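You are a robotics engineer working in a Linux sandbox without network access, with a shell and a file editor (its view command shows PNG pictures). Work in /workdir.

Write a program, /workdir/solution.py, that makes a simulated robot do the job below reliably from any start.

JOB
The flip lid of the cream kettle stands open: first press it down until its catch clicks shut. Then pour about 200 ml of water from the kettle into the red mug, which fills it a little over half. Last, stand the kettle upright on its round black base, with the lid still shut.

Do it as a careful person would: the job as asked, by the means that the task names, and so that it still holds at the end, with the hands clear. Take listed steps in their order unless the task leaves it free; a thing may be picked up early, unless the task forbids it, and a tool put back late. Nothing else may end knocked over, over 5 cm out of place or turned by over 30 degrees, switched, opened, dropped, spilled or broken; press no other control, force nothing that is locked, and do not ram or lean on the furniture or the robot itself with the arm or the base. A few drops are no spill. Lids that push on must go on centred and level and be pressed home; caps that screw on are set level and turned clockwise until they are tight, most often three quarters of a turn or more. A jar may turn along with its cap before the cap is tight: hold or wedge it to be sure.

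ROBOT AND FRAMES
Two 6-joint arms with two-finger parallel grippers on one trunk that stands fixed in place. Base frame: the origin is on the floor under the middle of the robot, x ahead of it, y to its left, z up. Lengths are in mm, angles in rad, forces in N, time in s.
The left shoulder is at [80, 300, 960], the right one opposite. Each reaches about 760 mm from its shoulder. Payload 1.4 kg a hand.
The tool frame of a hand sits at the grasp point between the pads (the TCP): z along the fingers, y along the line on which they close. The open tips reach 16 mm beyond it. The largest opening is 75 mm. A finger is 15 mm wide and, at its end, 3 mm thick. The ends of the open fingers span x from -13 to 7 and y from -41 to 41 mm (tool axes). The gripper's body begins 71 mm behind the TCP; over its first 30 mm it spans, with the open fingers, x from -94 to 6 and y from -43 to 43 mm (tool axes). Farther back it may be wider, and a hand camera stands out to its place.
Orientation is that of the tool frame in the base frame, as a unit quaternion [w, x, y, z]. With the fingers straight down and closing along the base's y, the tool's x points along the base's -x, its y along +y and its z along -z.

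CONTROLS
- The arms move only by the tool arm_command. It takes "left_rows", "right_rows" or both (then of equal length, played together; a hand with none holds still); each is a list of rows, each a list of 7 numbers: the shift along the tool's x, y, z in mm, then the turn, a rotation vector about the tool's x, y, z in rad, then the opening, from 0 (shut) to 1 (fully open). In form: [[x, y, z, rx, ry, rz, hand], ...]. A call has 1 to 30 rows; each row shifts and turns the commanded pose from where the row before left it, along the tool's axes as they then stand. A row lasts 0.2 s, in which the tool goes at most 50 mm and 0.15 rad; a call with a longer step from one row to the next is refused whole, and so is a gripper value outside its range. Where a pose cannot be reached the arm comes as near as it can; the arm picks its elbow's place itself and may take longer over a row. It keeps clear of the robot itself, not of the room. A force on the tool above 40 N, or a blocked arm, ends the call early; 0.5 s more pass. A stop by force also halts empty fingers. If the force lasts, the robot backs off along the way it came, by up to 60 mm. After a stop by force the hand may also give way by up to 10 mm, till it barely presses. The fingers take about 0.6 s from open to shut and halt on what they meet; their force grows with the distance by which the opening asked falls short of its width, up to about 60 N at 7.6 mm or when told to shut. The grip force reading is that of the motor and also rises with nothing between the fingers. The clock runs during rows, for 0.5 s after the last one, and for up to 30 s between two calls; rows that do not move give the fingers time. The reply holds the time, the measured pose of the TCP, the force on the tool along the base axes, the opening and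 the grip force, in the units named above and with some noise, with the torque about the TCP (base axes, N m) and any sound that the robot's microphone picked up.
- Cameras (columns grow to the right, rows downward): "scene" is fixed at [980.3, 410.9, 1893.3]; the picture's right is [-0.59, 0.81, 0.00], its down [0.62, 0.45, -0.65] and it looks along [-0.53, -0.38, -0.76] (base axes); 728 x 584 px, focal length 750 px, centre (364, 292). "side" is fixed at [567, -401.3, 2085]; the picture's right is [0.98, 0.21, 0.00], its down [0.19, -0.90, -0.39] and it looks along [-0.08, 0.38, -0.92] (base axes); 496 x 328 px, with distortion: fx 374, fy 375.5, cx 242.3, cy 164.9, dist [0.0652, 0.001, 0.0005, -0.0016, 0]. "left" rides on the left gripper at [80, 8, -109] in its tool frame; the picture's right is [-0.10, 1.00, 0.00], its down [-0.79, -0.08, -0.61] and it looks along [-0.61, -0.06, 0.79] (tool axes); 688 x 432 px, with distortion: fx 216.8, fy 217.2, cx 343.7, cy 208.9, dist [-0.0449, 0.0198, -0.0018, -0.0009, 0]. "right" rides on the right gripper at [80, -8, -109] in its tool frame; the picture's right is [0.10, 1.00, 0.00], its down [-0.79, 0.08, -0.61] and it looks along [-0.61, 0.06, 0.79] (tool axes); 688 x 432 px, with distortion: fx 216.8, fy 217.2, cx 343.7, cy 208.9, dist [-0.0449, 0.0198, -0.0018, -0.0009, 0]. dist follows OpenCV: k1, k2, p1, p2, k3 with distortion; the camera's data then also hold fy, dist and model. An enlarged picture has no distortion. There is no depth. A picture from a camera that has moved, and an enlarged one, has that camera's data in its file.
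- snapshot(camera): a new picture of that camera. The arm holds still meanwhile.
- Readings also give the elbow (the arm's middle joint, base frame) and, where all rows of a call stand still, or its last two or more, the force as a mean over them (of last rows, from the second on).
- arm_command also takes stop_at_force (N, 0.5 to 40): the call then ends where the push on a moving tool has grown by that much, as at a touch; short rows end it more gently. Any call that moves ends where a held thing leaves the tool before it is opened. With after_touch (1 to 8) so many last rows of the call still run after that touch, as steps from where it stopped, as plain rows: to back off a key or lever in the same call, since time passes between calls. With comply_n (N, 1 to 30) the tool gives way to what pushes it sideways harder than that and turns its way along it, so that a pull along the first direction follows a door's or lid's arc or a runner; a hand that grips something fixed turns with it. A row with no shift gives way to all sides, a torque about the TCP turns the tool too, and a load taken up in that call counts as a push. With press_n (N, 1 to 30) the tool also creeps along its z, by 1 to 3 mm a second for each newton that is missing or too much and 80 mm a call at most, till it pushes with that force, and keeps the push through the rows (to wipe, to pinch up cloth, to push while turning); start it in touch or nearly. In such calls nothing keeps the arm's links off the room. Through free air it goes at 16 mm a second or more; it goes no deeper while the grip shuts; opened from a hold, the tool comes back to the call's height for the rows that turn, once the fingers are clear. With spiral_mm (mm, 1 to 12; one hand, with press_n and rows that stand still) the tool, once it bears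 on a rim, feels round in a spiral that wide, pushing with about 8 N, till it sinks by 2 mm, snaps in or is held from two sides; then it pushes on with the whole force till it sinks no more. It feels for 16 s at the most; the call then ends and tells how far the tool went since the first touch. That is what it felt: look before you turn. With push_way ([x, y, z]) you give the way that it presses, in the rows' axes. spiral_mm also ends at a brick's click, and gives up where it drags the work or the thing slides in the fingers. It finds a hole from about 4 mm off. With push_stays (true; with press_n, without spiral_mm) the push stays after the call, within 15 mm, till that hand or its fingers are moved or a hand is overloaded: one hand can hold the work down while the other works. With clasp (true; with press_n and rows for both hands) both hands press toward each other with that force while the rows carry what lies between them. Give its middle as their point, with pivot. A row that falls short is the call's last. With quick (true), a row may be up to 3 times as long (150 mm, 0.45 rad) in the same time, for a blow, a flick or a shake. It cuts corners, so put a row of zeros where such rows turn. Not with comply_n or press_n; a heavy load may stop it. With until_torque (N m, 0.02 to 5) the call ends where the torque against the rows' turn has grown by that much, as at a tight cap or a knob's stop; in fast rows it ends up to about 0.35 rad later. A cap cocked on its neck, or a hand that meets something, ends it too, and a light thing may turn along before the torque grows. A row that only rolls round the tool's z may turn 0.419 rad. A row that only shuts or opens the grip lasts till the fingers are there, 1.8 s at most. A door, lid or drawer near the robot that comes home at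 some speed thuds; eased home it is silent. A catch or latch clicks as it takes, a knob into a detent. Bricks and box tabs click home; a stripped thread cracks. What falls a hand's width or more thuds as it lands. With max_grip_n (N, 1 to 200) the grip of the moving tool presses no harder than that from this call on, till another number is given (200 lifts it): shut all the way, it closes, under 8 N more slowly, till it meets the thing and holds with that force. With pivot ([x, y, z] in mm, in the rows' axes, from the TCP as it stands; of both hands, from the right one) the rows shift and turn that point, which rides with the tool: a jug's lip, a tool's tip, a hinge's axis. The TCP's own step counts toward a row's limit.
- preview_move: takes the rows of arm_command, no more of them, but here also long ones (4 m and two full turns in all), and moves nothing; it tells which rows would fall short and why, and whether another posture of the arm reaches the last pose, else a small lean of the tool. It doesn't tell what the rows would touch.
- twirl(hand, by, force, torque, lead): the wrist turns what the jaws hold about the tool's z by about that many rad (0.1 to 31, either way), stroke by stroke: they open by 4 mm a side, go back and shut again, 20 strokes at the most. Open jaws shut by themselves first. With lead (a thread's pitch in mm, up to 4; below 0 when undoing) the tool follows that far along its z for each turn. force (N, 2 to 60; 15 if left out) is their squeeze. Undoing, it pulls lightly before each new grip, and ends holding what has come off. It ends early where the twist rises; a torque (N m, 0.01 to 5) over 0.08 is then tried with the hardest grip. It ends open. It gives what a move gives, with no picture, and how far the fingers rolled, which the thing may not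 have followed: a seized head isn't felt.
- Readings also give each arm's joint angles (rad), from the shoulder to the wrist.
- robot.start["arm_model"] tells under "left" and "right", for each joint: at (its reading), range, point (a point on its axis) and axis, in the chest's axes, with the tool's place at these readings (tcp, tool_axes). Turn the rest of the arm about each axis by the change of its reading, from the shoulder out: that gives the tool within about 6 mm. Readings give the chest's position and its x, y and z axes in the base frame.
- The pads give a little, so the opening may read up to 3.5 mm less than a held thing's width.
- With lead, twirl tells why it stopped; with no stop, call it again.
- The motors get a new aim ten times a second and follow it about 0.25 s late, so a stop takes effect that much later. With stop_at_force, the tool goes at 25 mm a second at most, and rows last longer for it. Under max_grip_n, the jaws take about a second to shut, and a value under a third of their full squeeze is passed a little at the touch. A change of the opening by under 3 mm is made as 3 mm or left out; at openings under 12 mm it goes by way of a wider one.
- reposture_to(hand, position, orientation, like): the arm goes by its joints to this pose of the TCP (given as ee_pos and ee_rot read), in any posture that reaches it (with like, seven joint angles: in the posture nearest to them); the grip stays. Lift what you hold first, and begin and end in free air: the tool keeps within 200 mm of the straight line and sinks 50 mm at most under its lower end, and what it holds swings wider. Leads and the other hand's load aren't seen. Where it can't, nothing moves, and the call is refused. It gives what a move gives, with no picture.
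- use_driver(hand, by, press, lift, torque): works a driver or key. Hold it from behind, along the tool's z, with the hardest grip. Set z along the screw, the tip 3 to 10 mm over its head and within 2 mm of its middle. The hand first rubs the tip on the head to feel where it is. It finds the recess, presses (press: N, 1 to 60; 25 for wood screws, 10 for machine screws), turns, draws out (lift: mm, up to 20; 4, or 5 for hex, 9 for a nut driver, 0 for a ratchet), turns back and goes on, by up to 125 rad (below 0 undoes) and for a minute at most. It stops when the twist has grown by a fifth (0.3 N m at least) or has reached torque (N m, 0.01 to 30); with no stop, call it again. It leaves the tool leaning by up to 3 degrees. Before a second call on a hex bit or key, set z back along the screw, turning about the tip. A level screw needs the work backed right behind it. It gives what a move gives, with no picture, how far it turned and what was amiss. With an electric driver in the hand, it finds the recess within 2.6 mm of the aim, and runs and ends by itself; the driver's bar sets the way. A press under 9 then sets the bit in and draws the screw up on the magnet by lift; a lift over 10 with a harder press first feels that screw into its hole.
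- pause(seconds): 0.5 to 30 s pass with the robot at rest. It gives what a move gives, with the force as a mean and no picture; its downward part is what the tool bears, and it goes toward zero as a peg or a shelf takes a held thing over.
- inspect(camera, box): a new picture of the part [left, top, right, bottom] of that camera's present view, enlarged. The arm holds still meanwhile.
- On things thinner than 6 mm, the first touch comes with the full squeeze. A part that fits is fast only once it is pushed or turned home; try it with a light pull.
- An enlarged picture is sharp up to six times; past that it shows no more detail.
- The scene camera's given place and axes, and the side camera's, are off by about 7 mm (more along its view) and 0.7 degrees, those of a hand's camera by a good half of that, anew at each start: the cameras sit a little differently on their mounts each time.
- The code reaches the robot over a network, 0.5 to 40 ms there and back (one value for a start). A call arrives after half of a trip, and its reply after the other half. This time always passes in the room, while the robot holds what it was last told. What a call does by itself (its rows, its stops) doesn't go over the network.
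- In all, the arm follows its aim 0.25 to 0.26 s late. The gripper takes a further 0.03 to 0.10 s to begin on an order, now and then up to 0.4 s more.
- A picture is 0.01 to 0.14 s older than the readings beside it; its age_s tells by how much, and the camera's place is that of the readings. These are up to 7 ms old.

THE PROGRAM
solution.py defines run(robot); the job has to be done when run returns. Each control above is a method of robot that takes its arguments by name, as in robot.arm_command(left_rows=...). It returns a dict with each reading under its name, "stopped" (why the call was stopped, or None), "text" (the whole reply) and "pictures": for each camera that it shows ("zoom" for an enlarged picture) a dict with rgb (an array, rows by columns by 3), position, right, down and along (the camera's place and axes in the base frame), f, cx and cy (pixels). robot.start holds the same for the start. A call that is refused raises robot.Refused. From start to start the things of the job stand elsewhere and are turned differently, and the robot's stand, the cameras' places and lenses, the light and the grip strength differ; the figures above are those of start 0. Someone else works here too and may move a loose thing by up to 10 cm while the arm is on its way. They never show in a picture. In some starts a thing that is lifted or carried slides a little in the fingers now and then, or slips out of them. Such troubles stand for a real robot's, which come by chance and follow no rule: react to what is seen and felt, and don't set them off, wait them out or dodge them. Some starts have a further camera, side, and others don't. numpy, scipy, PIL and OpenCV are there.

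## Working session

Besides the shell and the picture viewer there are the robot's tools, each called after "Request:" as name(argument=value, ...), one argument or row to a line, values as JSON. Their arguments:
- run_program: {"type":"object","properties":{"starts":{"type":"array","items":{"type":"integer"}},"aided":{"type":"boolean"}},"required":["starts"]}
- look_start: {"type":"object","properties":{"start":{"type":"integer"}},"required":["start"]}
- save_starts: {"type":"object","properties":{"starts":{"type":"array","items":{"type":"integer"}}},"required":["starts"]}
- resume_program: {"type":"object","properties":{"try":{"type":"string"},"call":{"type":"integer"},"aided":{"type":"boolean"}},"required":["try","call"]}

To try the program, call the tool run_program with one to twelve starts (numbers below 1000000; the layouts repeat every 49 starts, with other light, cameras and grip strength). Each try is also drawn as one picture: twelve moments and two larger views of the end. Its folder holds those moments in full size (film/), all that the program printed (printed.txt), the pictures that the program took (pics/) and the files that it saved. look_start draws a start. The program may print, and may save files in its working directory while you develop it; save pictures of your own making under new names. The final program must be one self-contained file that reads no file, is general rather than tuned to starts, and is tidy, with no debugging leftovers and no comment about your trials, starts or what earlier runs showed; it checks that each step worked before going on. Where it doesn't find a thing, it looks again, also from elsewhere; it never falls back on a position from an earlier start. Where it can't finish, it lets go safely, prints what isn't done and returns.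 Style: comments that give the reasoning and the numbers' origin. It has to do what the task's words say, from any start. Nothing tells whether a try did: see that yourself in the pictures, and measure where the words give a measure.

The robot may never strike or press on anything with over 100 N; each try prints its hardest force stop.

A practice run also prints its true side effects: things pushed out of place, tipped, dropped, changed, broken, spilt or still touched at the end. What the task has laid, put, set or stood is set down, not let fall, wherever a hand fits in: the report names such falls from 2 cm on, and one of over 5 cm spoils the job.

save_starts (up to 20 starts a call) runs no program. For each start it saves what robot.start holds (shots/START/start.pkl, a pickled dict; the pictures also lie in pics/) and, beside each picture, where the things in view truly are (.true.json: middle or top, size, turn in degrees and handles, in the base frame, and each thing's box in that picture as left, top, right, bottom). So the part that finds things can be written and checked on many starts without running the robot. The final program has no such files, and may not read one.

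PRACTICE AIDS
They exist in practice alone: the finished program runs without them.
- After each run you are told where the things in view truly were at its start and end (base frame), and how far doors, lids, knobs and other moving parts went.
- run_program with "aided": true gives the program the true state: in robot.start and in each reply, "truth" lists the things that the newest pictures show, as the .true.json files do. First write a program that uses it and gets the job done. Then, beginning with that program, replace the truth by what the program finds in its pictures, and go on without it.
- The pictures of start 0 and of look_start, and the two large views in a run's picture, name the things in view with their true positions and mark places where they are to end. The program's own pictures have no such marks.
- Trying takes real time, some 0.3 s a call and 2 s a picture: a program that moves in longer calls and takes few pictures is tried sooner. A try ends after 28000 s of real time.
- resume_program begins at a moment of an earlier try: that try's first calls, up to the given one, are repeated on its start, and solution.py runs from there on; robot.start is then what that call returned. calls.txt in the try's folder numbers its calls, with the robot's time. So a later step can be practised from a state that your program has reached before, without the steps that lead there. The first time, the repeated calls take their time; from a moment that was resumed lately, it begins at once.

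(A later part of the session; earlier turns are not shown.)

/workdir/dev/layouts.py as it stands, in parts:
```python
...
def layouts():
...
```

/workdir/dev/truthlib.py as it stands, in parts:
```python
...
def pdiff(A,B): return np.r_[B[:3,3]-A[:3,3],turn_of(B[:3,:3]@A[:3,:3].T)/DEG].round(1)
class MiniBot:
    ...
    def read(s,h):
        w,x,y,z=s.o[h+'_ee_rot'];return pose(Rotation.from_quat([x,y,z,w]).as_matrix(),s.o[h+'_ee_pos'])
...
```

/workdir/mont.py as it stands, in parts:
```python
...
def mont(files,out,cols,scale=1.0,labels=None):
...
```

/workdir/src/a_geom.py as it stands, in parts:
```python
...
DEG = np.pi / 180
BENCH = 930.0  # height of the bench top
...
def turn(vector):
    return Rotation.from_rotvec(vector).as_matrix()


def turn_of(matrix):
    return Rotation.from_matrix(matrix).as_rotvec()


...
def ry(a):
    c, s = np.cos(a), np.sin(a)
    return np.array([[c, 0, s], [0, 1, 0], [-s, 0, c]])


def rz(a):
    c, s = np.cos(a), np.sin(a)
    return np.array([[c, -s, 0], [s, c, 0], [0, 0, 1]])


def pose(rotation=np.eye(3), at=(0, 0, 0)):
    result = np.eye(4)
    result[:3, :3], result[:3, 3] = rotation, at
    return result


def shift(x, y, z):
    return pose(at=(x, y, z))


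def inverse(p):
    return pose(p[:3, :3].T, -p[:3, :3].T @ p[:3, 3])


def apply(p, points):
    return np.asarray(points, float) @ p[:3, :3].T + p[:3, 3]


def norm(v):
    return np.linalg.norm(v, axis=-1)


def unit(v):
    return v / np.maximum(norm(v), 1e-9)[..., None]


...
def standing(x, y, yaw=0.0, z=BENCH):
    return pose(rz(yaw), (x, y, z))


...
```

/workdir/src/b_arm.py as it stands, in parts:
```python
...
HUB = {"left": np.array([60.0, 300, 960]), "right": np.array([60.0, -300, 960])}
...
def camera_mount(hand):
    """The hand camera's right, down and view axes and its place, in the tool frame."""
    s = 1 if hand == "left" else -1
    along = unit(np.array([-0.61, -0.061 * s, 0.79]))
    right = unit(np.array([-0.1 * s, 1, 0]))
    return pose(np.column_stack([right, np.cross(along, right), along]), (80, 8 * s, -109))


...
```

View /workdir/v/a.png

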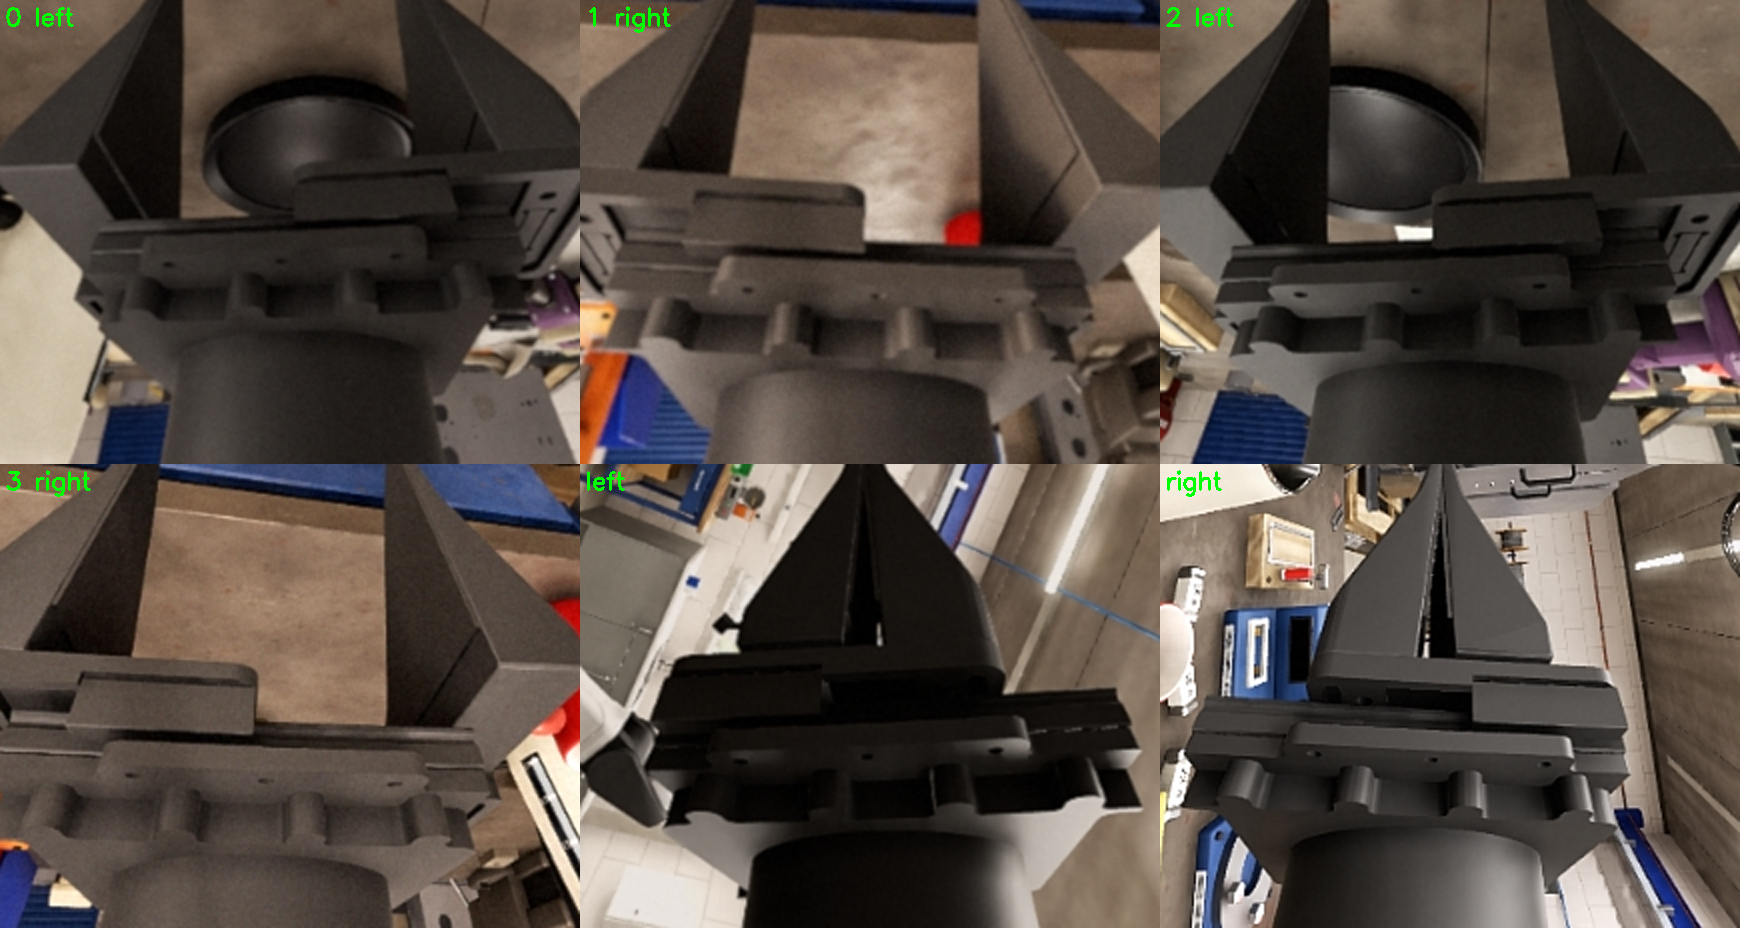

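```bash
cd /workdir && cat >> src/a_geom.py <<'E'


def nudged(p, step):
    """A pose shifted by step[:3] and turned about its own origin by step[3:] (base axes)."""
    return pose(turn(step[3:]) @ p[:3, :3], p[:3, 3] + step[:3])


def step_between(a, b):
    return np.r_[b[:3, 3] - a[:3, 3], turn_of(b[:3, :3] @ a[:3, :3].T)]


def frame_along(direction):
    """Three unit rows, the last along the direction."""
    z = unit(direction)
    x = unit(np.cross(z, [0.1, 0.2, 1]))
    return np.array([x, np.cross(z, x), z])
E
cat > src/c_shapes.py <<'E'


# ---------------------------------------------------------------- the things' shapes
# Each shape is a list of four-cornered faces with a paint each; the sizes are the things' own,
# measured along their outlines. Origins are at the middle of the foot, and x points to the handle.

SCENERY, BLACK, STEEL, CREAM, RED, WHITE = range(6)
BRIGHTNESS = np.array([2, 0, 1, 3, 0, 3])  # only the order counts

LID_OPEN = 82 * DEG
HINGE = np.array([61.5, 0, 199])
KNOB = np.array([-14.5, 0, 222])
LIP = np.array([-78.0, 0, 196])
BAR = np.array([125.0, 0, 100])  # where the handle's upright bar is held
MUG_HEIGHT, MUG_BORE, MUG_FLOOR = 95.0, 35.5, 7.0
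SEAT = 19.0  # the floor of the base's dish above the bench


def skin(rings, paints):
    """Faces between successive rings of points."""
    a, b = np.asarray(rings[:-1]), np.asarray(rings[1:])
    faces = np.stack([a, np.roll(a, -1, 1), np.roll(b, -1, 1), b], 2)
    return faces.reshape(-1, 4, 3), np.repeat(np.broadcast_to(paints, len(a)), a.shape[1])


def lathe(profile, angles=np.arange(48) * 7.5 * DEG):
    return np.array([np.c_[r * np.cos(angles), r * np.sin(angles), z + 0 * angles]
                     for r, z in profile])


def tube(path, thick, wide, paint):
    """A handle: an oval section along a path in the x-z plane, with its corners rounded."""
    path = np.asarray(path, float)
    for _ in range(2):
        cuts = np.stack([3 * path[:-1] + path[1:], path[:-1] + 3 * path[1:]], 1) / 4
        path = np.vstack([path[:1], cuts.reshape(-1, 2), path[-1:]])
    c, s = np.cos(np.arange(12) * 30 * DEG), np.sin(np.arange(12) * 30 * DEG)
    return skin([np.c_[x + thick * dz * c, wide * s, z - thick * dx * c]
                 for (x, z), (dx, dz) in zip(path, unit(np.gradient(path, axis=0)))], paint)


def joined(*parts):
    return tuple(np.concatenate(column) for column in zip(*parts))


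def lid_pose(angle):
    return pose(ry(angle), HINGE) @ shift(*-HINGE)


def kettle_shape(lid):
    heights = [28, 36.6, 60, 80, 100, 115, 130, 146, 165, 175, 185, 193.4]
    radii = np.interp(heights, [28, 75, 125, 175, 193.4], [78, 74, 67.9, 62.6, 59.2])
    profile = [(0, 0), (74, 0), (75, 17.3), (78.4, 17.8), *zip(radii, heights),
               (55, 195), (52, 196), (58, 170), (62, 130), (67, 90), (72, 50), (0, 50)]
    # The faces are spaced so that four of them make up the dark level gauge.
    angles = np.interp(np.arange(72), [0, 36, 50, 54, 72], [0, 180, 247.7, 267.3, 360])
    rings = lathe(profile, angles * DEG)
    spout = np.exp(-((angles - 180) / 17.5) ** 2) * np.clip((rings[..., 2] - 158) / 38, 0, 1) ** 1.5
    rings += 18 * spout[..., None] * unit(rings * [1, 1, 0])
    faces, paints = skin(rings, [BLACK] * 2 + [CREAM] * 13 + [STEEL] * 7)
    paints.reshape(-1, 72)[5:11, 50:54] = BLACK
    handle = tube([(74, 37), (124, 50.7), (125.8, 88), (122.8, 151), (113, 183), (60, 179)],
                  10.6, 10.6, BLACK)
    cover = lathe([(0, 193.3), (53, 193.3), (53, 198.3), (57.5, 198.3), (57.5, 201), (40, 201.5),
                   (20, 202), (0, 202)])
    cover[..., 0] = np.maximum(cover[..., 0] - 1, -42.5)  # it is cut straight at the spout
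    knob = lathe([(5, 201), (5, 218.4), (9.7, 218.4), (11.7, 221), (11.7, 223), (8.7, 226),
                  (0, 226)], np.arange(16) * 22.5 * DEG) + KNOB * [1, 1, 0]
    switch = np.array([[(x, w, 25.5), (x, -w, 25.5), (x, -w, 21.2), (x, w, 21.2)]
                       for x, w in ((77, 5), (102, 5), (102, 12.3), (125, 12.3), (125, 0))])
    return joined((faces, paints), handle, skin(switch @ rz(-60 * DEG).T, BLACK),
                  *(skin(apply(lid_pose(lid), part), BLACK) for part in (cover, knob)))


def mug_shape():
    body = lathe([(0, 0), (33.5, 0), (36.5, 4), (39, 16), (39, 40), (39, 65), (38.8, 93.5),
                  (38, 95), (MUG_BORE, 94), (MUG_BORE, 65), (MUG_BORE, 35), (MUG_BORE, 7), (0, 7)])
    handle = tube([(39, 25), (57, 29), (71, 47), (71, 70.7), (57, 84.7), (39, 82.7)], 4.4, 7.4, RED)
    return joined(skin(body, [RED] * 6 + [WHITE] * 6), handle)


def base_shape():
    return skin(lathe([(89.5, 0), (89.5, 20), (86.5, 25), (79, 22), (78, SEAT), (40, SEAT),
                       (0, SEAT)]), BLACK)


def fingers_shape(width):
    """The two fingers in the tool frame. Sections: z, then x from and to, then y from and to."""
    sections = FSEC
    return joined(*(skin([[(x, side * (width / 2 + y), z)
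                           for x, y in ((x0, y0), (x1, y0), (x1, y1), (x0, y1))[::side]]
                          for z, x0, x1, y0, y1 in sections], BLACK) for side in (1, -1)))
E
cat > src/d_vision.py <<'E'


# ---------------------------------------------------------------- finding a shape in a picture

class View:
    """A picture, with its camera where the robot believes it to be."""

    def __init__(self, picture):
        self.eye = np.array(picture["position"], float)
        u, _, v = np.linalg.svd(np.array([picture[k] for k in ("right", "down", "along")], float))
        self.axes = u @ v
        self.f = np.array([picture["f"], picture.get("fy", picture["f"])])
        self.centre = np.array([picture["cx"], picture["cy"]])
        self.distortion = picture.get("dist")
        self.size = np.array(picture["rgb"].shape[1::-1])
        # Ratios of intensities hardly change with the light, so all tests are on logarithms.
        rgb = cv2.GaussianBlur(picture["rgb"].astype(np.float32), (0, 0), 0.8) + 20
        self.layers = np.log(np.dstack([rgb.mean(2), (rgb[..., 0] / rgb[..., 1]) ** 0.8,
                                        rgb[..., 2] / rgb[..., 0]]))

    def project(self, points):
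        local = (points - self.eye) @ self.axes.T
        xy = local[..., :2] / np.maximum(local[..., 2:], 1)
        if self.distortion is not None:
            k1, k2, p1, p2 = self.distortion[:4]
            x, y = xy[..., 0], xy[..., 1]
            r = np.minimum(x * x + y * y, 4)
            xy = xy * (1 + k1 * r + k2 * r * r)[..., None] + np.stack(
                [2 * p1 * x * y + p2 * (r + 2 * x * x), p1 * (r + 2 * y * y) + 2 * p2 * x * y], -1)
        return xy * self.f + self.centre

    def sample(self, points):
        """Brightness, redness and blueness at rows of points; NaN outside the picture."""
        uv = np.clip(self.project(points) - 0.5, -9, 9999).astype(np.float32)
        return cv2.remap(self.layers, uv[..., 0], uv[..., 1], cv2.INTER_LINEAR,
                         borderValue=(np.nan,) * 3)

    def grain(self, point):
        """The size of a pixel at a point, in mm."""
        return norm(point - self.eye) / self.f[0]


def outline(shape, eye, spacing):
    """Points on the borders between paints as seen from the eye, found by painting the shape.

    Gives the points, their outward normals across the view, and for each the signs by which
    brightness and redness should fall from inside to outside."""
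    faces, paints = shape
    middles = faces.mean(1)
    normals = np.cross(faces[:, 2] - faces[:, 0], faces[:, 3] - faces[:, 1])
    order = np.argsort(-norm(middles - eye))
    order = order[((eye - middles) * normals).sum(1)[order] > 0]
    ahead = (middles.min(0) + middles.max(0)) / 2 - eye
    axes, f = frame_along(ahead), norm(ahead) / 0.4  # 0.4 mm to a pixel
    local = (faces - eye) @ axes.T
    uv = f * local[..., :2] / np.maximum(local[..., 2:], 20)
    corner = np.maximum(uv.min((0, 1)), -900) - 8
    size = (np.minimum(uv.max((0, 1)), 900) - corner + 8).astype(int)
    face_at = np.full(size[::-1], -1, np.int32)
    corners = np.round((uv - corner) * 16).astype(np.int32)
    for i in order:
        cv2.fillConvexPoly(face_at, corners[i], int(i), shift=4)
    paint, depth = np.r_[paints, SCENERY], np.r_[local[..., 2].mean(1), np.inf]
    painted, found = paint.astype(np.uint8)[face_at], []
    for own in np.unique(paints):
        mask = (painted == own).astype(np.uint8)
        for border in cv2.findContours(mask, cv2.RETR_LIST, cv2.CHAIN_APPROX_NONE)[0]:
            border, every = border[:, 0], int(spacing / 0.4)
            out = unit((np.roll(border, -5, 0) - np.roll(border, 5, 0))[::every, ::-1] * [-1.0, 1])
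            border = border[::every]
            near = np.round(border + np.array([-5, -2, 4, 7])[:, None, None] * out).astype(int)
            near = np.clip(near, 0, size - 1)
            deep, inner, outer, far = face_at[near[..., 1], near[..., 0]]
            other = paint[outer]
            clean = ((paint[deep] == own) & (paint[inner] == own) & (paint[far] == other)
                     & ((other == SCENERY) | (other > own)))
            rays = np.c_[(border + corner) / f, np.ones(len(border))]
            points = eye + (rays * np.minimum(depth[inner], depth[outer])[:, None].clip(0, 1e4)) @ axes
            across = unit(np.cross(np.cross(rays, np.c_[out, np.zeros(len(out))]), rays)) @ axes
            redder = float(own == RED) - (other == RED)
            brighter = np.sign(BRIGHTNESS[own] - BRIGHTNESS[other]) * (redder == 0)
            found.append(np.c_[points, across, brighter, redder, 0 * redder][clean])
    return np.split(np.vstack(found), 3, axis=1)


def outline_at(view, shape, at, spacing):
    points, normals, signs = outline(shape, apply(inverse(at), view.eye), spacing)
    return apply(at, points), normals @ at[:3, :3].T, signs


def contrast(view, points, normals, signs, width):
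    """From -1 to 1 for each point: whether the picture has the expected edge about there."""
    fall = view.sample(points - width * normals) - view.sample(points + width * normals)
    return np.nan_to_num(np.tanh((fall * signs).sum(-1) / 0.4))


def nearest_edges(view, points, normals, signs, reach, step):
    """How far out the expected edge lies from each point, and how clear it is (NaN: unseen)."""
    offsets = np.arange(-reach - 2 * step, reach + 2.01 * step, step)
    line = view.sample(points[:, None] + offsets[:, None] * normals[:, None])
    line = (line * signs[:, None]).sum(2)
    fall, offsets = np.nan_to_num(line[:, :-2] - line[:, 2:]), offsets[2:-2]
    before, here, after = fall[:, :-2], fall[:, 1:-1], fall[:, 2:]
    merit = (here >= before) * (here > after) * np.tanh(here / 0.25)
    merit *= np.exp(-0.8 * (offsets / reach) ** 2)
    best = np.arange(len(points)), merit.argmax(1)
    a, b, c = before[best], here[best], after[best]
    offset = offsets[best[1]] + step * np.clip((a - c) / 2 / np.minimum(a - 2 * b + c, -1e-6), -1, 1)
    return offset, np.tanh(b / 0.15) * (merit[best] > 0.1) + 0 * line.sum(1)


def slide_into_place(view, shape, at, span, visible):
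    """The pose moved across the view, by up to span, to where the outline matches best."""
    points, normals, signs = outline_at(view, shape, at, 8)
    keep = visible(points)
    if keep.sum() < 10:
        return at
    points, normals, signs = points[keep], normals[keep], signs[keep]
    ahead = points.mean(0) - view.eye
    steps = np.arange(-span, span + 1, 3.0)
    shifts = np.stack(np.meshgrid(steps, steps), -1).reshape(-1, 2) @ frame_along(ahead)[:2]
    scale = norm(points - view.eye)[:, None] / norm(ahead)
    score = contrast(view, points + shifts[:, None] * scale, normals, signs, 3.6).mean(1)
    swing = turn(np.cross(ahead, shifts[score.argmax()]) / norm(ahead) ** 2)
    return pose(swing, view.eye) @ shift(*-view.eye) @ at


def fit(view, shape, expected, spread, visible):
    """Lay a shape's outline on the picture's edges, from an expected pose and its covariance.

    Gives the pose, its new covariance, the share of the outline that shows in the picture, and
    the share of that part which lies on an edge."""
    lever = np.cross(np.eye(3), expected[:3, :3] @ shape[0].mean((0, 1))).T
    middle = apply(expected, shape[0].mean((0, 1)))
    across = frame_along(middle - view.eye)[:2] @ np.c_[np.eye(3), lever]
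    doubt = np.sqrt(np.linalg.eigvalsh(across @ spread @ across.T).max())
    at = expected if doubt < 2.5 else slide_into_place(view, shape, expected, min(3.5 * doubt, 75), visible)
    grain, prior = view.grain(middle), np.linalg.inv(spread)
    noise = np.hypot(0.5, 0.5 * grain)  # of one edge point: the shape's error and half a pixel
    for reach in (14, 10, 7, 5, 3.5, 3)[0 if doubt > 8 else 2:]:
        reach = max(reach, 2 * grain)
        points, normals, signs = outline_at(view, shape, at, 4)
        offset, clear = nearest_edges(view, points, normals, signs, reach, max(reach / 10, 0.8 * grain))
        shown = visible(points) & ~np.isnan(clear)
        clear = np.where(shown, clear, 0)
        slopes = np.c_[normals, np.cross(points - at[:3, 3], normals)]
        step, back = np.zeros(6), step_between(at, expected)
        for _ in range(6):
            miss = offset - slopes @ step
            # Neighbouring points err together, so four of them count as one.
            weight = clear / (1 + (4 * miss / reach) ** 2) / (4 * max(noise, reach / 6) ** 2)
            after = np.linalg.inv(prior + slopes.T @ (slopes * weight[:, None]))
            step = after @ (slopes.T @ (weight * offset) + prior @ back)
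        at = nudged(at, step)
    hits = (clear > 0.3) & (np.abs(miss) < 2 * noise)
    fit.last = dict(P=points[shown], off=np.where(hits, 0, 9)[shown], w=clear[shown])
    return at, after, shown.mean(), hits.sum() / max(shown.sum(), 1)


def search_bench(view, shape, visible, height=BENCH):
    """The likeliest poses of a shape that stands anywhere within the arms' reach."""
    spots = np.mgrid[280:860:7.0, -620:620:7.0].reshape(2, -1).T
    middle = standing(550, 0, 0, height)
    points, normals, signs = outline_at(view, shape, middle, 14)
    shifts = np.c_[spots - middle[:2, 3], np.zeros(len(spots))]
    # Most of the outline doesn't change as a round thing turns, so spots are ranked first.
    score = contrast(view, points + shifts[:, None], normals, signs, 6).mean(1)
    found = []
    for _ in range(5):
        spot = spots[score.argmax()]
        score[norm(spots - spot) < 50] = -1
        around = np.mgrid[-12:13:3.0, -12:13:3.0, :1].reshape(3, -1).T
        for yaw in np.arange(0, 360, 15) * DEG:
            at = standing(*spot, yaw, height)
            points, normals, signs = outline_at(view, shape, at, 8)
            match = contrast(view, points + around[:, None], normals, signs, 4) * visible(points)
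            found.append((match.sum(1).max(), shift(*around[match.sum(1).argmax()]) @ at))
    return [at for _, at in sorted(found, key=lambda entry: -entry[0])]
E
cat > dev/head.py <<'E'
import json,glob,sys,time,pickle,os
for _f in ('a_geom','b_arm','c_shapes','d_vision','e_room'): exec(open(f'/workdir/src/{_f}.py').read())
sys.path.insert(0,'/workdir');from mont import mont
exec(open('/workdir/dev/truthlib.py').read())
def load(f):
    p=json.load(open(f[:-4]+'.json'));p['rgb']=cv2.imread(f)[...,::-1].copy();return p
def start(s): return pickle.load(open(f'/workdir/shots/{s}/start.pkl','rb'))
def start_truth(s):
    from dev.layouts import layouts
    global _L
    if '_L' not in globals(): _L=layouts()
    return {k:standing(*v) for k,v in _L[s].items()}
def draw(pic,r,scale=1):
    view=View(pic);im=cv2.resize(pic['rgb'][...,::-1].copy(),None,fx=scale,fy=scale)
    for u,o,w in zip(view.project(r['P'])*scale,r['off'],r['w']):
        if np.abs(u).max()<5000: cv2.circle(im,tuple(int(v) for v in u),1,(0,255,0) if o<1 else (255,0,255),-1)
    return im
ALL=lambda P:np.ones(P.shape[:-1],bool)
E
cat > t.py <<'E'
exec(open('dev/head.py').read())
SH=dict(kettle=kettle_shape(LID_OPEN),mug=mug_shape(),base=base_shape())
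sp=np.diag(np.array([5,5,5,.012,.012,.15])**2)
for s in range(int(sys.argv[1]),39,2):
    st=start(s);tr=start_truth(s);v=View(st['pictures']['scene']);o='%2d'%s;t=time.time()
    for k,sh in SH.items():
        c=search_bench(v,sh,ALL);at,_,shown,q=fit(v,sh,c[0],sp,ALL)
        d=pdiff(tr[k],at);bad=norm(d[:2])>60 or (k!='base' and abs(d[5])>8)
        o+=' | %s %4.0f %4.0f %4.0f y%4.0f q%.2f%s'%(k[0],*d[:3],d[5]*(k!='base'),q,' BAD' if bad else '')
    print(o,'%.1fs'%(time.time()-t),flush=True)
E
export OMP_NUM_THREADS=1; python t.py 0 > /tmp/a0 & python t.py 1 > /tmp/a1; wait; sort -n /tmp/a0 /tmp/a1
```

```text
 0 | k    8    4   -5 y   0 q0.84 | m   14    7    3 y   1 q0.94 | b   10    3    2 y  -0 q1.00 2.2s
 1 | k   -3    2   -4 y  -1 q0.79 | m   -3    4    1 y  -1 q0.98 | b   -0    1    5 y  -0 q1.00 2.1s
 2 | k   -0  -11    2 y  -0 q0.86 | m   -2  -16    2 y   0 q0.67 | b    1  -10    7 y  -0 q0.96 2.1s
 3 | k   14    4   11 y  -0 q0.92 | m   14    8    5 y   2 q0.79 | b   16   24    1 y  -0 q0.61 2.1s
 4 | k   -7   10  -10 y  -0 q0.83 | m   -8   17    1 y  -4 q0.84 | b   -6    7   -2 y  -0 q0.96 2.1s
 5 | k    8    4    2 y   1 q0.80 | m    7    5    2 y  -0 q0.68 | b    7   18    0 y   0 q0.81 2.1s
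 6 | k   -8   -1   -2 y   1 q0.80 | m   -4    0    3 y   0 q0.92 | b  -11   -0    6 y   0 q0.99 2.2s
 7 | k   22   -7   -8 y  -1 q0.82 | m   22   -4    1 y  -2 q0.85 | b   22   -8   -4 y   0 q0.99 2.2s
 8 | k   -1   -5   -2 y  -0 q0.81 | m   -3   -3    2 y   1 q0.87 | b    5   -3   -3 y  -0 q0.63 2.1s
 9 | k  -17   -5   -7 y   0 q0.72 | m  -13   -1    3 y  -0 q0.94 | b  -16   -5   -0 y  -0 q0.84 2.0s
10 | k  -10  -24   -1 y   1 q0.82 | m  -13  -34   -1 y   2 q0.67 | b  -10  -24    7 y  -0 q0.94 2.5s
11 | k -328  244    4 y -45 q0.19 BAD | m   -6    1    1 y  -0 q0.93 | b  -12   -1    3 y   0 q0.99 2.5s
12 | k    9   -5    2 y   6 q0.56 | m   11   -4    2 y   4 q0.70 | b   10   -3    2 y   0 q0.89 2.5s
13 | k   -2   -1    1 y  -0 q0.79 | m   -2   -0    4 y   0 q0.95 | b   -3    2    1 y  -0 q0.85 2.6s
14 | k   -2  -16   -1 y  -0 q0.75 | m   -5  -18   -0 y   1 q0.79 | b   -0  -15    3 y  -0 q0.98 2.6s
15 | k   11    5   -2 y  -0 q0.80 | m   10    6    1 y  -1 q0.85 | b   12    5    4 y   0 q1.00 2.5s
16 | k    6   -8   -2 y   1 q0.61 | m   10  -11    3 y   1 q0.88 | b   -0   -9    1 y   0 q0.98 2.4s
17 | k  -10  -12   -2 y  -0 q0.82 | m  -14  -14   -1 y  -3 q0.83 | b   -8  -12    4 y   0 q1.00 2.5s
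18 | k   -4    0   -0 y   0 q0.72 | m   -4   -2    1 y   1 q0.83 | b   -3    0   10 y  -0 q0.89 2.4s
19 | k   -4  -10  -11 y  -1 q0.83 | m    0   -9    0 y  -2 q0.89 | b    2  -12   -3 y  -0 q0.92 2.4s
20 | k   12    8  -12 y  -1 q0.85 | m   16   16   -0 y   1 q0.76 | b   12    8   -3 y  -0 q0.91 2.4s
21 | k   -1    4    6 y  -0 q0.90 | m   -0   -6   -0 y   2 q0.83 | b    1    3   10 y   0 q0.94 2.3s
22 | k    0   -8   -8 y   0 q0.75 | m    5   -8    3 y   2 q0.94 | b    3   -8    1 y  -0 q0.98 2.4s
23 | k  -19    2    4 y   6 q0.52 | m  -14    5    2 y   1 q0.95 | b  -15    8    2 y  -0 q0.93 2.5s
24 | k   -6   -5   -6 y   0 q0.83 | m   -8   -6    3 y  -0 q0.89 | b   -6   -6   -2 y   0 q0.63 2.6s
25 | k   11    4    5 y  -5 q0.60 | m    8    4    3 y  -1 q0.79 | b   10   16    4 y  -0 q0.76 2.5s
26 | k  -12   -8   -3 y -87 q0.42 BAD | m  -13  -10    1 y   6 q0.68 | b  -11   -9    3 y   0 q0.95 2.5s
27 | k   -2   -4   -9 y  -1 q0.78 | m   -8   -3    0 y   2 q0.85 | b   -0   -6   -5 y  -0 q0.93 2.5s
28 | k   -6   -8    3 y  -1 q0.78 | m   -5  -18   -0 y  -3 q0.61 | b   -3   -7    8 y   0 q0.83 2.5s
29 | k   26   20   -8 y   1 q0.85 | m   29   24    1 y  -0 q0.83 | b   24   20    1 y   0 q1.00 2.6s
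30 | k    8   -8    0 y  -1 q0.78 | m    6   -4    3 y  -1 q0.91 | b   11   -8    3 y   0 q0.78 2.4s
31 | k   -6  -10   -2 y  -0 q0.89 | m   -5   -9    4 y   0 q0.89 | b   -7  -12    1 y  -0 q0.98 2.8s
32 | k   -2  -16   -8 y   1 q0.79 | m   -1  -16   -3 y   0 q0.68 | b    3  -15   -0 y  -0 q0.96 2.6s
33 | k   -1   14   -2 y  -0 q0.84 | m    1   16    2 y  17 q0.86 BAD | b   -1   13    1 y  -0 q0.98 2.3s
34 | k   12   -9  -11 y   1 q0.83 | m   16   -3   -1 y  -1 q0.72 | b   10  -11   -8 y   0 q1.00 2.6s
35 | k    7   -5   -3 y   0 q0.76 | m    7   -2    3 y  -4 q0.64 | b    5   -5    3 y  -0 q1.00 2.5s
36 | k  -99  -97   -1 y-178 q0.15 BAD | m    5   -8    2 y   0 q0.87 | b    2   -8    2 y   0 q0.94 2.7s
37 | k   14   -6   -3 y   0 q0.74 | m   17   -6    5 y  -2 q0.85 | b   13   -6   -1 y   0 q0.94 2.4s
38 | k   -8   -0   -4 y   0 q0.83 | m   -6    5    1 y  -1 q0.84 | b   -9   -0    2 y  -0 q1.00 2.4s
```

```bash
cd /workdir && cat > t.py <<'E'
exec(open('dev/head.py').read())
SH=dict(kettle=kettle_shape(LID_OPEN),mug=mug_shape(),base=base_shape())
sp=np.diag(np.array([12,12,8,.012,.012,.02])**2);ims=[];lab=[]
for s,k in ((11,'kettle'),(26,'kettle'),(36,'kettle'),(12,'kettle'),(23,'kettle'),(16,'kettle'),(25,'kettle'),(28,'mug')):
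    st=start(s);tr=start_truth(s);v=View(st['pictures']['scene'])
    at,_,shown,q=fit(v,SH[k],tr[k],sp,ALL);print(s,pdiff(tr[k],at),shown,q)
    im=draw(st['pictures']['scene'],fit.last,2);u=(v.project(fit.last['P']).mean(0)*2).astype(int);im=cv2.copyMakeBorder(im,230,230,230,230,0)
    ims.append(im[u[1]:u[1]+460,u[0]:u[0]+460]);lab.append(s)
mont(ims,'v/a.png',4,1,lab)
E
python t.py
```

```text
11 [-10.4  -0.2  -5.4   0.2  -0.    0.7] 1.0 0.7947882736156352
26 [-12.2  -8.6  -2.7  -0.6   0.2   0.6] 1.0 0.7774086378737541
36 [ 0.5 -6.8 -5.1 -0.4  0.3 -0. ] 0.8154981549815498 0.8552036199095022
12 [ 9.3 -4.5  1.6 -0.6  0.2  0.3] 1.0 0.8415584415584415
23 [-19.1   3.5   3.3  -0.3   1.1   0.3] 1.0 0.8016085790884718
16 [ 6.3 -8.4 -0.5 -0.2 -0.8  0.6] 1.0 0.7919463087248322
25 [11.6  0.8 12.6 -0.4 -0.3 -0.4] 1.0 0.8448753462603878
28 [ -6.6 -11.8   7.2  -0.2  -0.2  -0.4] 1.0 0.6335877862595419
```

View /workdir/v/a.png

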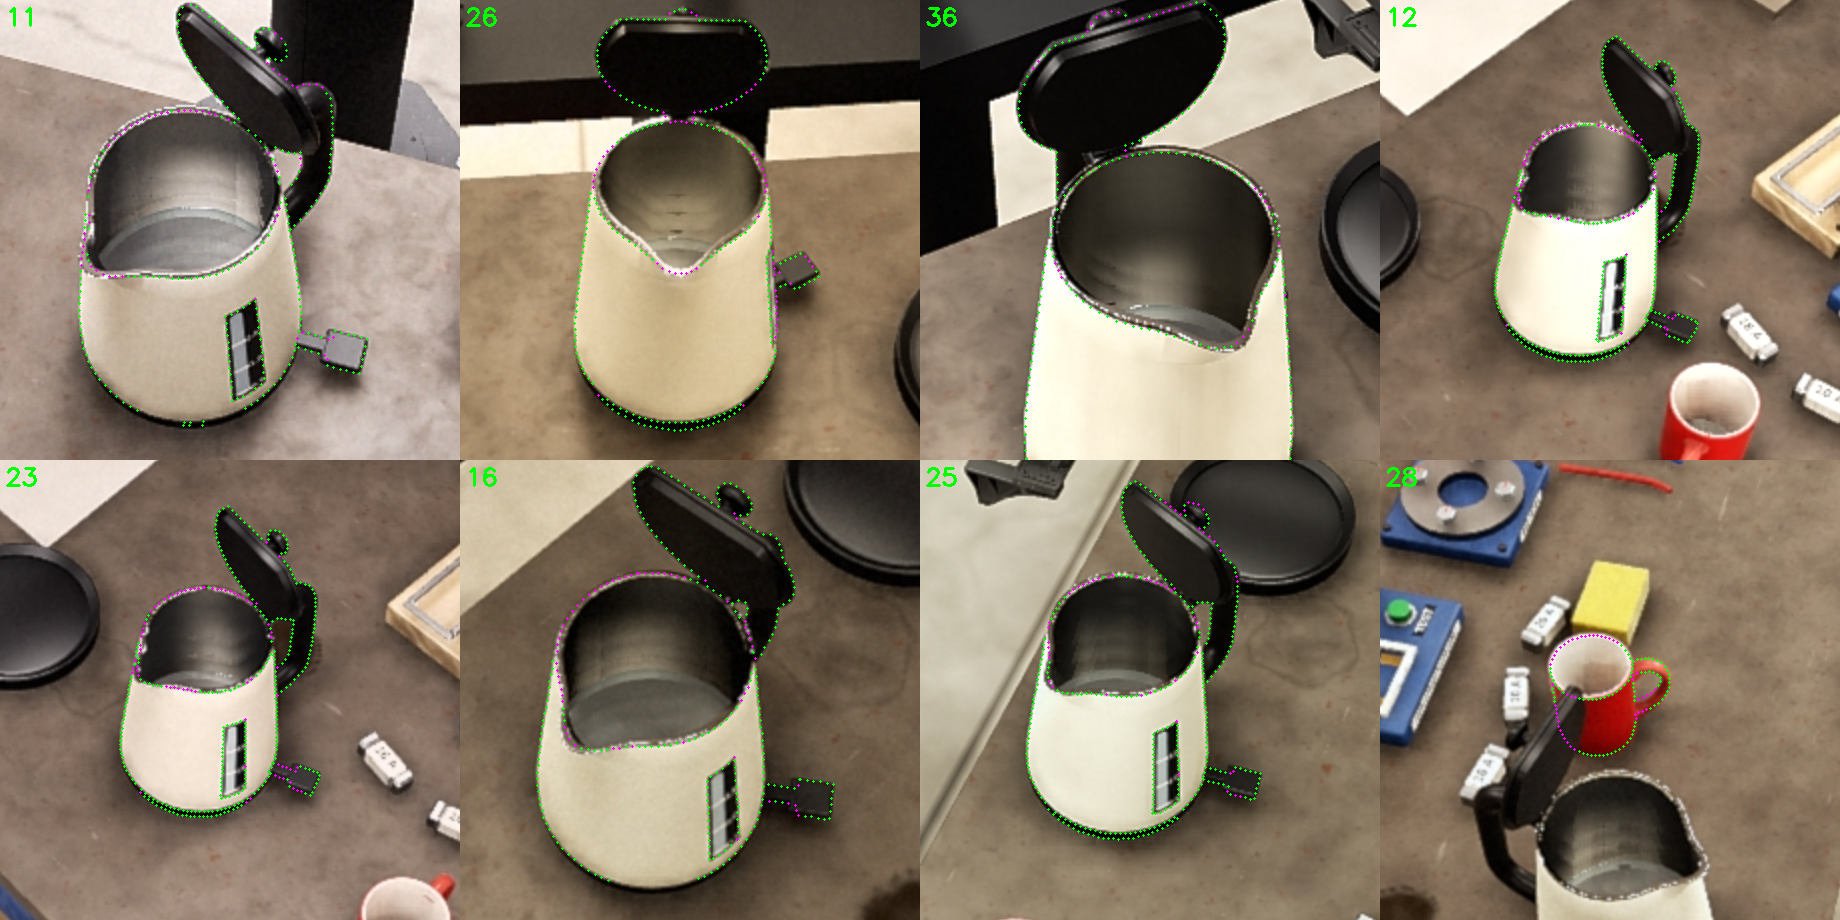

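```bash
cd /workdir && python - <<'E'
s=open('src/d_vision.py').read()
a=s.index('def slide_into_place');
s=s[:a]+'''def slopes_of(points, normals, at):
    """How the outline's points move outward for each part of a step of the pose."""
    return np.c_[normals, np.cross(points - at[:3, 3], normals)]


def slide_into_place(view, at, points, normals, signs, span):
    """The pose moved across the view, by up to span, to where the outline matches best."""
    ahead = points.mean(0) - view.eye
    steps = np.arange(-span, span + 1, 3.0)
    shifts = np.stack(np.meshgrid(steps, steps), -1).reshape(-1, 2) @ frame_along(ahead)[:2]
    scale = norm(points - view.eye)[:, None] / norm(ahead)
    score = contrast(view, points + shifts[:, None] * scale, normals, signs, 3.6).mean(1)
    swing = turn(np.cross(ahead, shifts[score.argmax()]) / norm(ahead) ** 2)
    return pose(swing, view.eye) @ shift(*-view.eye) @ at


def fit(view, shape, expected, spread, visible):
    """Lay a shape's outline on the picture's edges, from an expected pose and its covariance.

    Gives the pose, its new covariance, the share of the outline that shows in the picture, and
    the share of that part which lies on an edge."""
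    points, normals, signs = outline_at(view, shape, expected, 8)
    shown = visible(points) & ~np.isnan(view.sample(points[None])[0, :, 0])
    if shown.sum() < 10:
        return expected, spread, 0.0, 0.0
    slopes = slopes_of(points, normals, expected)[shown]
    doubt = np.sqrt(np.percentile(((slopes @ spread) * slopes).sum(1), 80))
    at, prior = expected, np.linalg.inv(spread)
    if doubt > 2.5:
        at = slide_into_place(view, at, points[shown], normals[shown], signs[shown], min(3.5 * doubt, 75))
    grain = view.grain(points[shown].mean(0))
    noise = np.hypot(0.5, 0.5 * grain)  # of one edge point: the shape's error and half a pixel
    for reach in (14, 11, 9, 7, 5, 3.5, 3)[0 if doubt > 6 else 3:]:
        reach = max(reach, 2 * grain)
        points, normals, signs = outline_at(view, shape, at, 4)
        offset, clear = nearest_edges(view, points, normals, signs, reach, max(reach / 10, 0.8 * grain))
        shown = visible(points) & ~np.isnan(clear)
        clear, slopes = np.where(shown, clear, 0), slopes_of(points, normals, at)
        step, back = np.zeros(6), step_between(at, expected)
        for _ in range(6):
            miss = offset - slopes @ step
            # Neighbouring points err together, so four of them count as one.
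            weight = clear / (1 + (4 * miss / reach) ** 2) / (4 * max(noise, reach / 6) ** 2)
            after = np.linalg.inv(prior + slopes.T @ (slopes * weight[:, None]))
            step = after @ (slopes.T @ (weight * offset) + prior @ back)
        at = nudged(at, step)
    hits = (clear > 0.3) & (np.abs(miss) < 2 * noise)
    fit.last = dict(P=points[shown], off=np.where(hits, 0, 9)[shown], w=clear[shown], miss=miss[shown], N=normals[shown], signs=signs[shown])
    return at, after, shown.mean(), hits.sum() / max(shown.sum(), 1)


def search_bench(view, shape, visible, onto):
    """The three likeliest poses of a shape that stands anywhere within the arms' reach.

    onto is the pose that takes the true bench to where it appears to this camera."""
    def matches(x, y, yaw, shifts, spacing, width, counts):
        at = onto @ standing(x, y, yaw)
        points, normals, signs = outline_at(view, shape, at, spacing)
        moved = points + (shifts @ onto[:3, :2].T)[:, None]
        return (contrast(view, moved, normals, signs, width) * counts(points)).sum(1)

    # First a wide grid, in strips so that the view of the shape stays about right in each.
    strip = np.mgrid[-290:290:8.0, -152:152:8.0].reshape(2, -1).T
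    middles = (-456, -152, 152, 456)
    spots = np.vstack([strip + (570, y) for y in middles])
    score = np.concatenate([np.max([matches(570, y, yaw, strip, 14, 7, lambda points: 1)
                                    for yaw in np.arange(8) * 45 * DEG], 0) for y in middles])
    around, found = np.mgrid[-20:21:4.0, -20:21:4.0].reshape(2, -1).T, []
    for _ in range(4):
        spot = spots[score.argmax()]
        score[norm(spots - spot) < 40] = -np.inf
        for yaw in np.arange(30) * 12 * DEG:
            match = matches(*spot, yaw, around, 8, 4, visible)
            found.append((match.max(), standing(*spot + around[match.argmax()], yaw)))
    return [at for _, at in sorted(found, key=lambda entry: -entry[0])[:3]]
'''
open('src/d_vision.py','w').write(s)
E
cat > t.py <<'E'
exec(open('dev/head.py').read())
SH=dict(kettle=kettle_shape(LID_OPEN),mug=mug_shape(),base=base_shape())
sp=np.diag(np.array([8,8,8,.012,.012,.15])**2)
for s in range(int(sys.argv[1]),39,2):
  st=start(s);tr=start_truth(s);o='%2d'%s;t=time.time()
  for cam in ('scene','side'):
    v=View(st['pictures'][cam])
    for k,sh in SH.items():
        at,_,shown,q=max((fit(v,sh,c,sp,ALL) for c in search_bench(v,sh,ALL,np.eye(4))),key=lambda r:r[3]*r[2])
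        d=pdiff(tr[k],at);bad=norm(d[:2])>60 or (k!='base' and abs(d[5])>8)
        o+=' | %s %.2f%s'%(k[0],q,' BAD %s'%d[[0,1,5]] if bad else '')
  print(o,'%.1fs'%(time.time()-t),flush=True)
E
export OMP_NUM_THREADS=1; python t.py 0 > /tmp/a0 & python t.py 1 > /tmp/a1; wait; sort -n /tmp/a0 /tmp/a1
```

```text
 0 | k 0.86 | m 0.96 | b 1.00 | k 0.83 | m 0.93 | b 0.98 11.1s
 1 | k 0.77 | m 0.96 | b 1.00 | k 0.92 | m 0.98 | b 0.99 10.8s
 2 | k 0.87 | m 0.77 | b 0.95 | k 0.73 | m 0.92 | b 1.00 10.5s
 3 | k 0.92 | m 0.94 | b 0.66 | k 0.86 | m 0.97 | b 0.99 11.2s
 4 | k 0.85 | m 0.85 | b 0.97 | k 0.83 | m 0.82 | b 0.94 10.8s
 5 | k 0.81 | m 0.74 | b 0.82 | k 0.71 | m 0.96 | b 0.95 11.6s
 6 | k 0.79 | m 0.92 | b 0.99 | k 0.86 | m 0.98 | b 1.00 11.8s
 7 | k 0.83 | m 0.87 | b 0.99 | k 0.73 | m 0.83 | b 0.99 11.3s
 8 | k 0.81 | m 0.93 | b 0.65 | k 0.73 | m 0.96 | b 0.98 11.1s
 9 | k 0.74 | m 0.94 | b 0.83 | k 0.32 BAD [113.7 554.6  -3.8] | m 0.95 | b 0.93 10.7s
10 | k 0.82 | m 0.68 | b 0.97 | k 0.78 | m 0.97 | b 0.91 10.0s
11 | k 0.80 | m 0.95 | b 1.00 | k 0.84 | m 0.98 | b 0.92 9.3s
12 | k 0.84 | m 0.81 | b 0.91 | k 0.78 | m 0.86 | b 1.00 9.9s
13 | k 0.78 | m 0.97 | b 0.85 | k 0.89 | m 0.90 | b 0.95 9.6s
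14 | k 0.75 | m 0.80 | b 0.98 | k 0.77 | m 0.95 | b 0.98 10.4s
15 | k 0.79 | m 0.85 | b 1.00 | k 0.87 | m 0.95 | b 1.00 11.2s
16 | k 0.80 | m 0.88 | b 0.99 | k 0.87 | m 0.96 | b 0.75 11.2s
17 | k 0.82 | m 0.82 | b 1.00 | k 0.86 | m 0.88 | b 0.88 11.0s
18 | k 0.72 | m 0.84 | b 0.93 | k 0.92 | m 0.97 | b 1.00 10.9s
19 | k 0.84 | m 0.91 | b 0.94 | k 0.73 | m 0.99 | b 0.83 10.7s
20 | k 0.87 | m 0.77 | b 0.91 | k 0.77 | m 0.97 | b 0.80 9.7s
21 | k 0.89 | m 0.82 | b 0.94 | k 0.78 | m 0.98 | b 0.99 9.5s
22 | k 0.71 | m 0.89 | b 0.98 | k 0.89 | m 0.89 | b 0.97 10.4s
23 | k 0.81 | m 0.95 | b 0.96 | k 0.71 | m 0.87 | b 0.88 10.2s
24 | k 0.84 | m 0.90 | b 0.63 | k 0.77 | m 0.94 | b 0.95 9.3s
25 | k 0.85 | m 0.92 | b 0.77 | k 0.35 BAD [ 22.6 310.8 -78.2] | m 0.96 | b 1.00 8.8s
26 | k 0.76 | m 0.83 | b 0.95 | k 0.73 | m 0.92 | b 0.99 9.0s
27 | k 0.78 | m 0.83 | b 0.92 | k 0.78 | m 0.92 | b 0.99 8.9s
28 | k 0.76 | m 0.61 | b 0.86 | k 0.78 | m 0.93 | b 0.99 10.2s
29 | k 0.86 | m 0.83 | b 1.00 | k 0.84 | m 0.96 | b 0.98 10.5s
30 | k 0.79 | m 0.94 | b 0.75 | k 0.84 | m 0.93 | b 0.99 10.3s
31 | k 0.89 | m 0.87 | b 0.99 | k 0.91 | m 0.95 | b 0.98 11.4s
32 | k 0.80 | m 0.68 | b 0.97 | k 0.75 | m 0.86 | b 0.96 10.9s
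33 | k 0.84 | m 0.86 BAD [ 1.5 18.6 17.8] | b 0.99 | k 0.76 | m 0.92 | b 1.00 10.7s
34 | k 0.83 | m 0.74 BAD [  15.8   -2.5 -132.4] | b 1.00 | k 0.74 | m 0.95 | b 0.96 10.3s
35 | k 0.77 | m 0.68 | b 1.00 | k 0.81 | m 0.94 | b 0.99 10.7s
36 | k 0.84 | m 0.90 | b 0.97 | k 0.74 | m 0.92 | b 0.99 10.5s
37 | k 0.74 | m 0.93 | b 0.96 | k 0.83 | m 0.90 | b 0.94 10.6s
38 | k 0.85 | m 0.85 | b 1.00 | k 0.74 | m 0.97 | b 0.98 9.4s
```

```bash
cd /workdir && cat > t.py <<'E'
exec(open('dev/head.py').read())
FSEC=np.array([[16,-7,7,0,2],[12,-10,7,0,3.2],[4,-16,7,0,5],[-4,-23,7,0,7.5],[-14,-33,7,0,11.5],[-26,-46,7,0,16.5],[-38,-62,7,0,21.5],[-46,-75,7,0,24],[-54,-93,7,0,24]],float)[::-1]
items=[]
for s in range(39):
    st=start(s)
    for h in HUB:
        p=st['pictures'][h];v=View(p);cam=pose(v.axes.T,v.eye);M=camera_mount(h)
        items.append((p,v,cam@inverse(M),st[h+'_grip_width'],h))
def prior(T,v):
    A=np.eye(6);A[:3,:3]=v.axes.T;A[3:,3:]=v.axes.T;A[:3,3:]=np.cross(v.axes,T[:3,3]-v.eye).T
    return A@np.diag(np.array([4,4,8,.007,.007,.007])**2)@A.T
for it in range(6):
    O=[];I=[];E=[];Q=[];ims=[]
    for p,v,T,w,h in items:
        vis=lambda P:(lambda L:(L[:,2]>-44)&(L[:,0]>-45))(apply(inverse(T),P))
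        at,after,shown,q=fit(v,fingers_shape(w),T,prior(T,v),vis);r=fit.last;Q.append(q)
        e=apply(inverse(at),v.eye);E.append(np.r_[e-camera_mount(h)[:3,3]])
        if len(ims)<8: ims.append(draw(p,r,3)[480:1020,630:1440])
        X=apply(inverse(at),r['P']+r['miss'][:,None]*r['N'])[r['w']>.3];N=(r['N']@at[:3,:3])[r['w']>.3];d=X-e
        sd=np.sign(X[:,1]);outer=N[:,1]*sd>.3;inner=N[:,1]*sd<-.3
        a=e+d*((7-e[0])/d[:,0])[:,None];O+=list(np.c_[a[:,2],abs(a[:,1])-w/2][outer])
        a=e+d*((sd*w/2-e[1])/d[:,1])[:,None];I+=list(a[:,[2,0]][inner])
    O,I,E=map(np.array,(O,I,E));print('q',np.percentile(Q,[0,10,50,90]),'eye mean',E.mean(0),'sd',E.std(0))
    for r in FSEC:
        m=abs(O[:,0]-r[0])<4
        if m.sum()>30 and r[0]<16: r[4]+=np.median(O[m,1]-np.interp(O[m,0],FSEC[:,0],FSEC[:,4]))
print(FSEC);mont(ims,'v/a.png',4,.6)
pickle.dump((FSEC,O,I),open('/tmp/f.pkl','wb'))
E
python t.py
```

```text
q [0.57 0.64 0.73 0.8 ] eye mean [0.41 0.33 6.79] sd [3.36 1.82 3.55]
q [0.49 0.6  0.69 0.75] eye mean [0.41 0.35 6.6 ] sd [3.2  1.82 3.33]
q [0.3  0.57 0.66 0.77] eye mean [0.53 0.36 6.32] sd [3.2  1.84 3.63]
q [0.54 0.6  0.68 0.76] eye mean [0.21 0.31 6.48] sd [3.32 1.84 3.42]
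q [0.45 0.54 0.64 0.77] eye mean [0.4  0.35 6.29] sd [3.25 1.82 3.61]
q [0.5  0.59 0.69 0.77] eye mean [0.1  0.32 6.65] sd [3.2  1.82 3.62]
[[-54.   -93.     7.     0.    16.28]
 [-46.   -75.     7.     0.    27.93]
 [-38.   -62.     7.     0.    20.78]
 [-26.   -46.     7.     0.    15.82]
 [-14.   -33.     7.     0.    10.72]
 [ -4.   -23.     7.     0.     6.93]
 [  4.   -16.     7.     0.     5.46]
 [ 12.   -10.     7.     0.     4.36]
 [ 16.    -7.     7.     0.     2.  ]]
```

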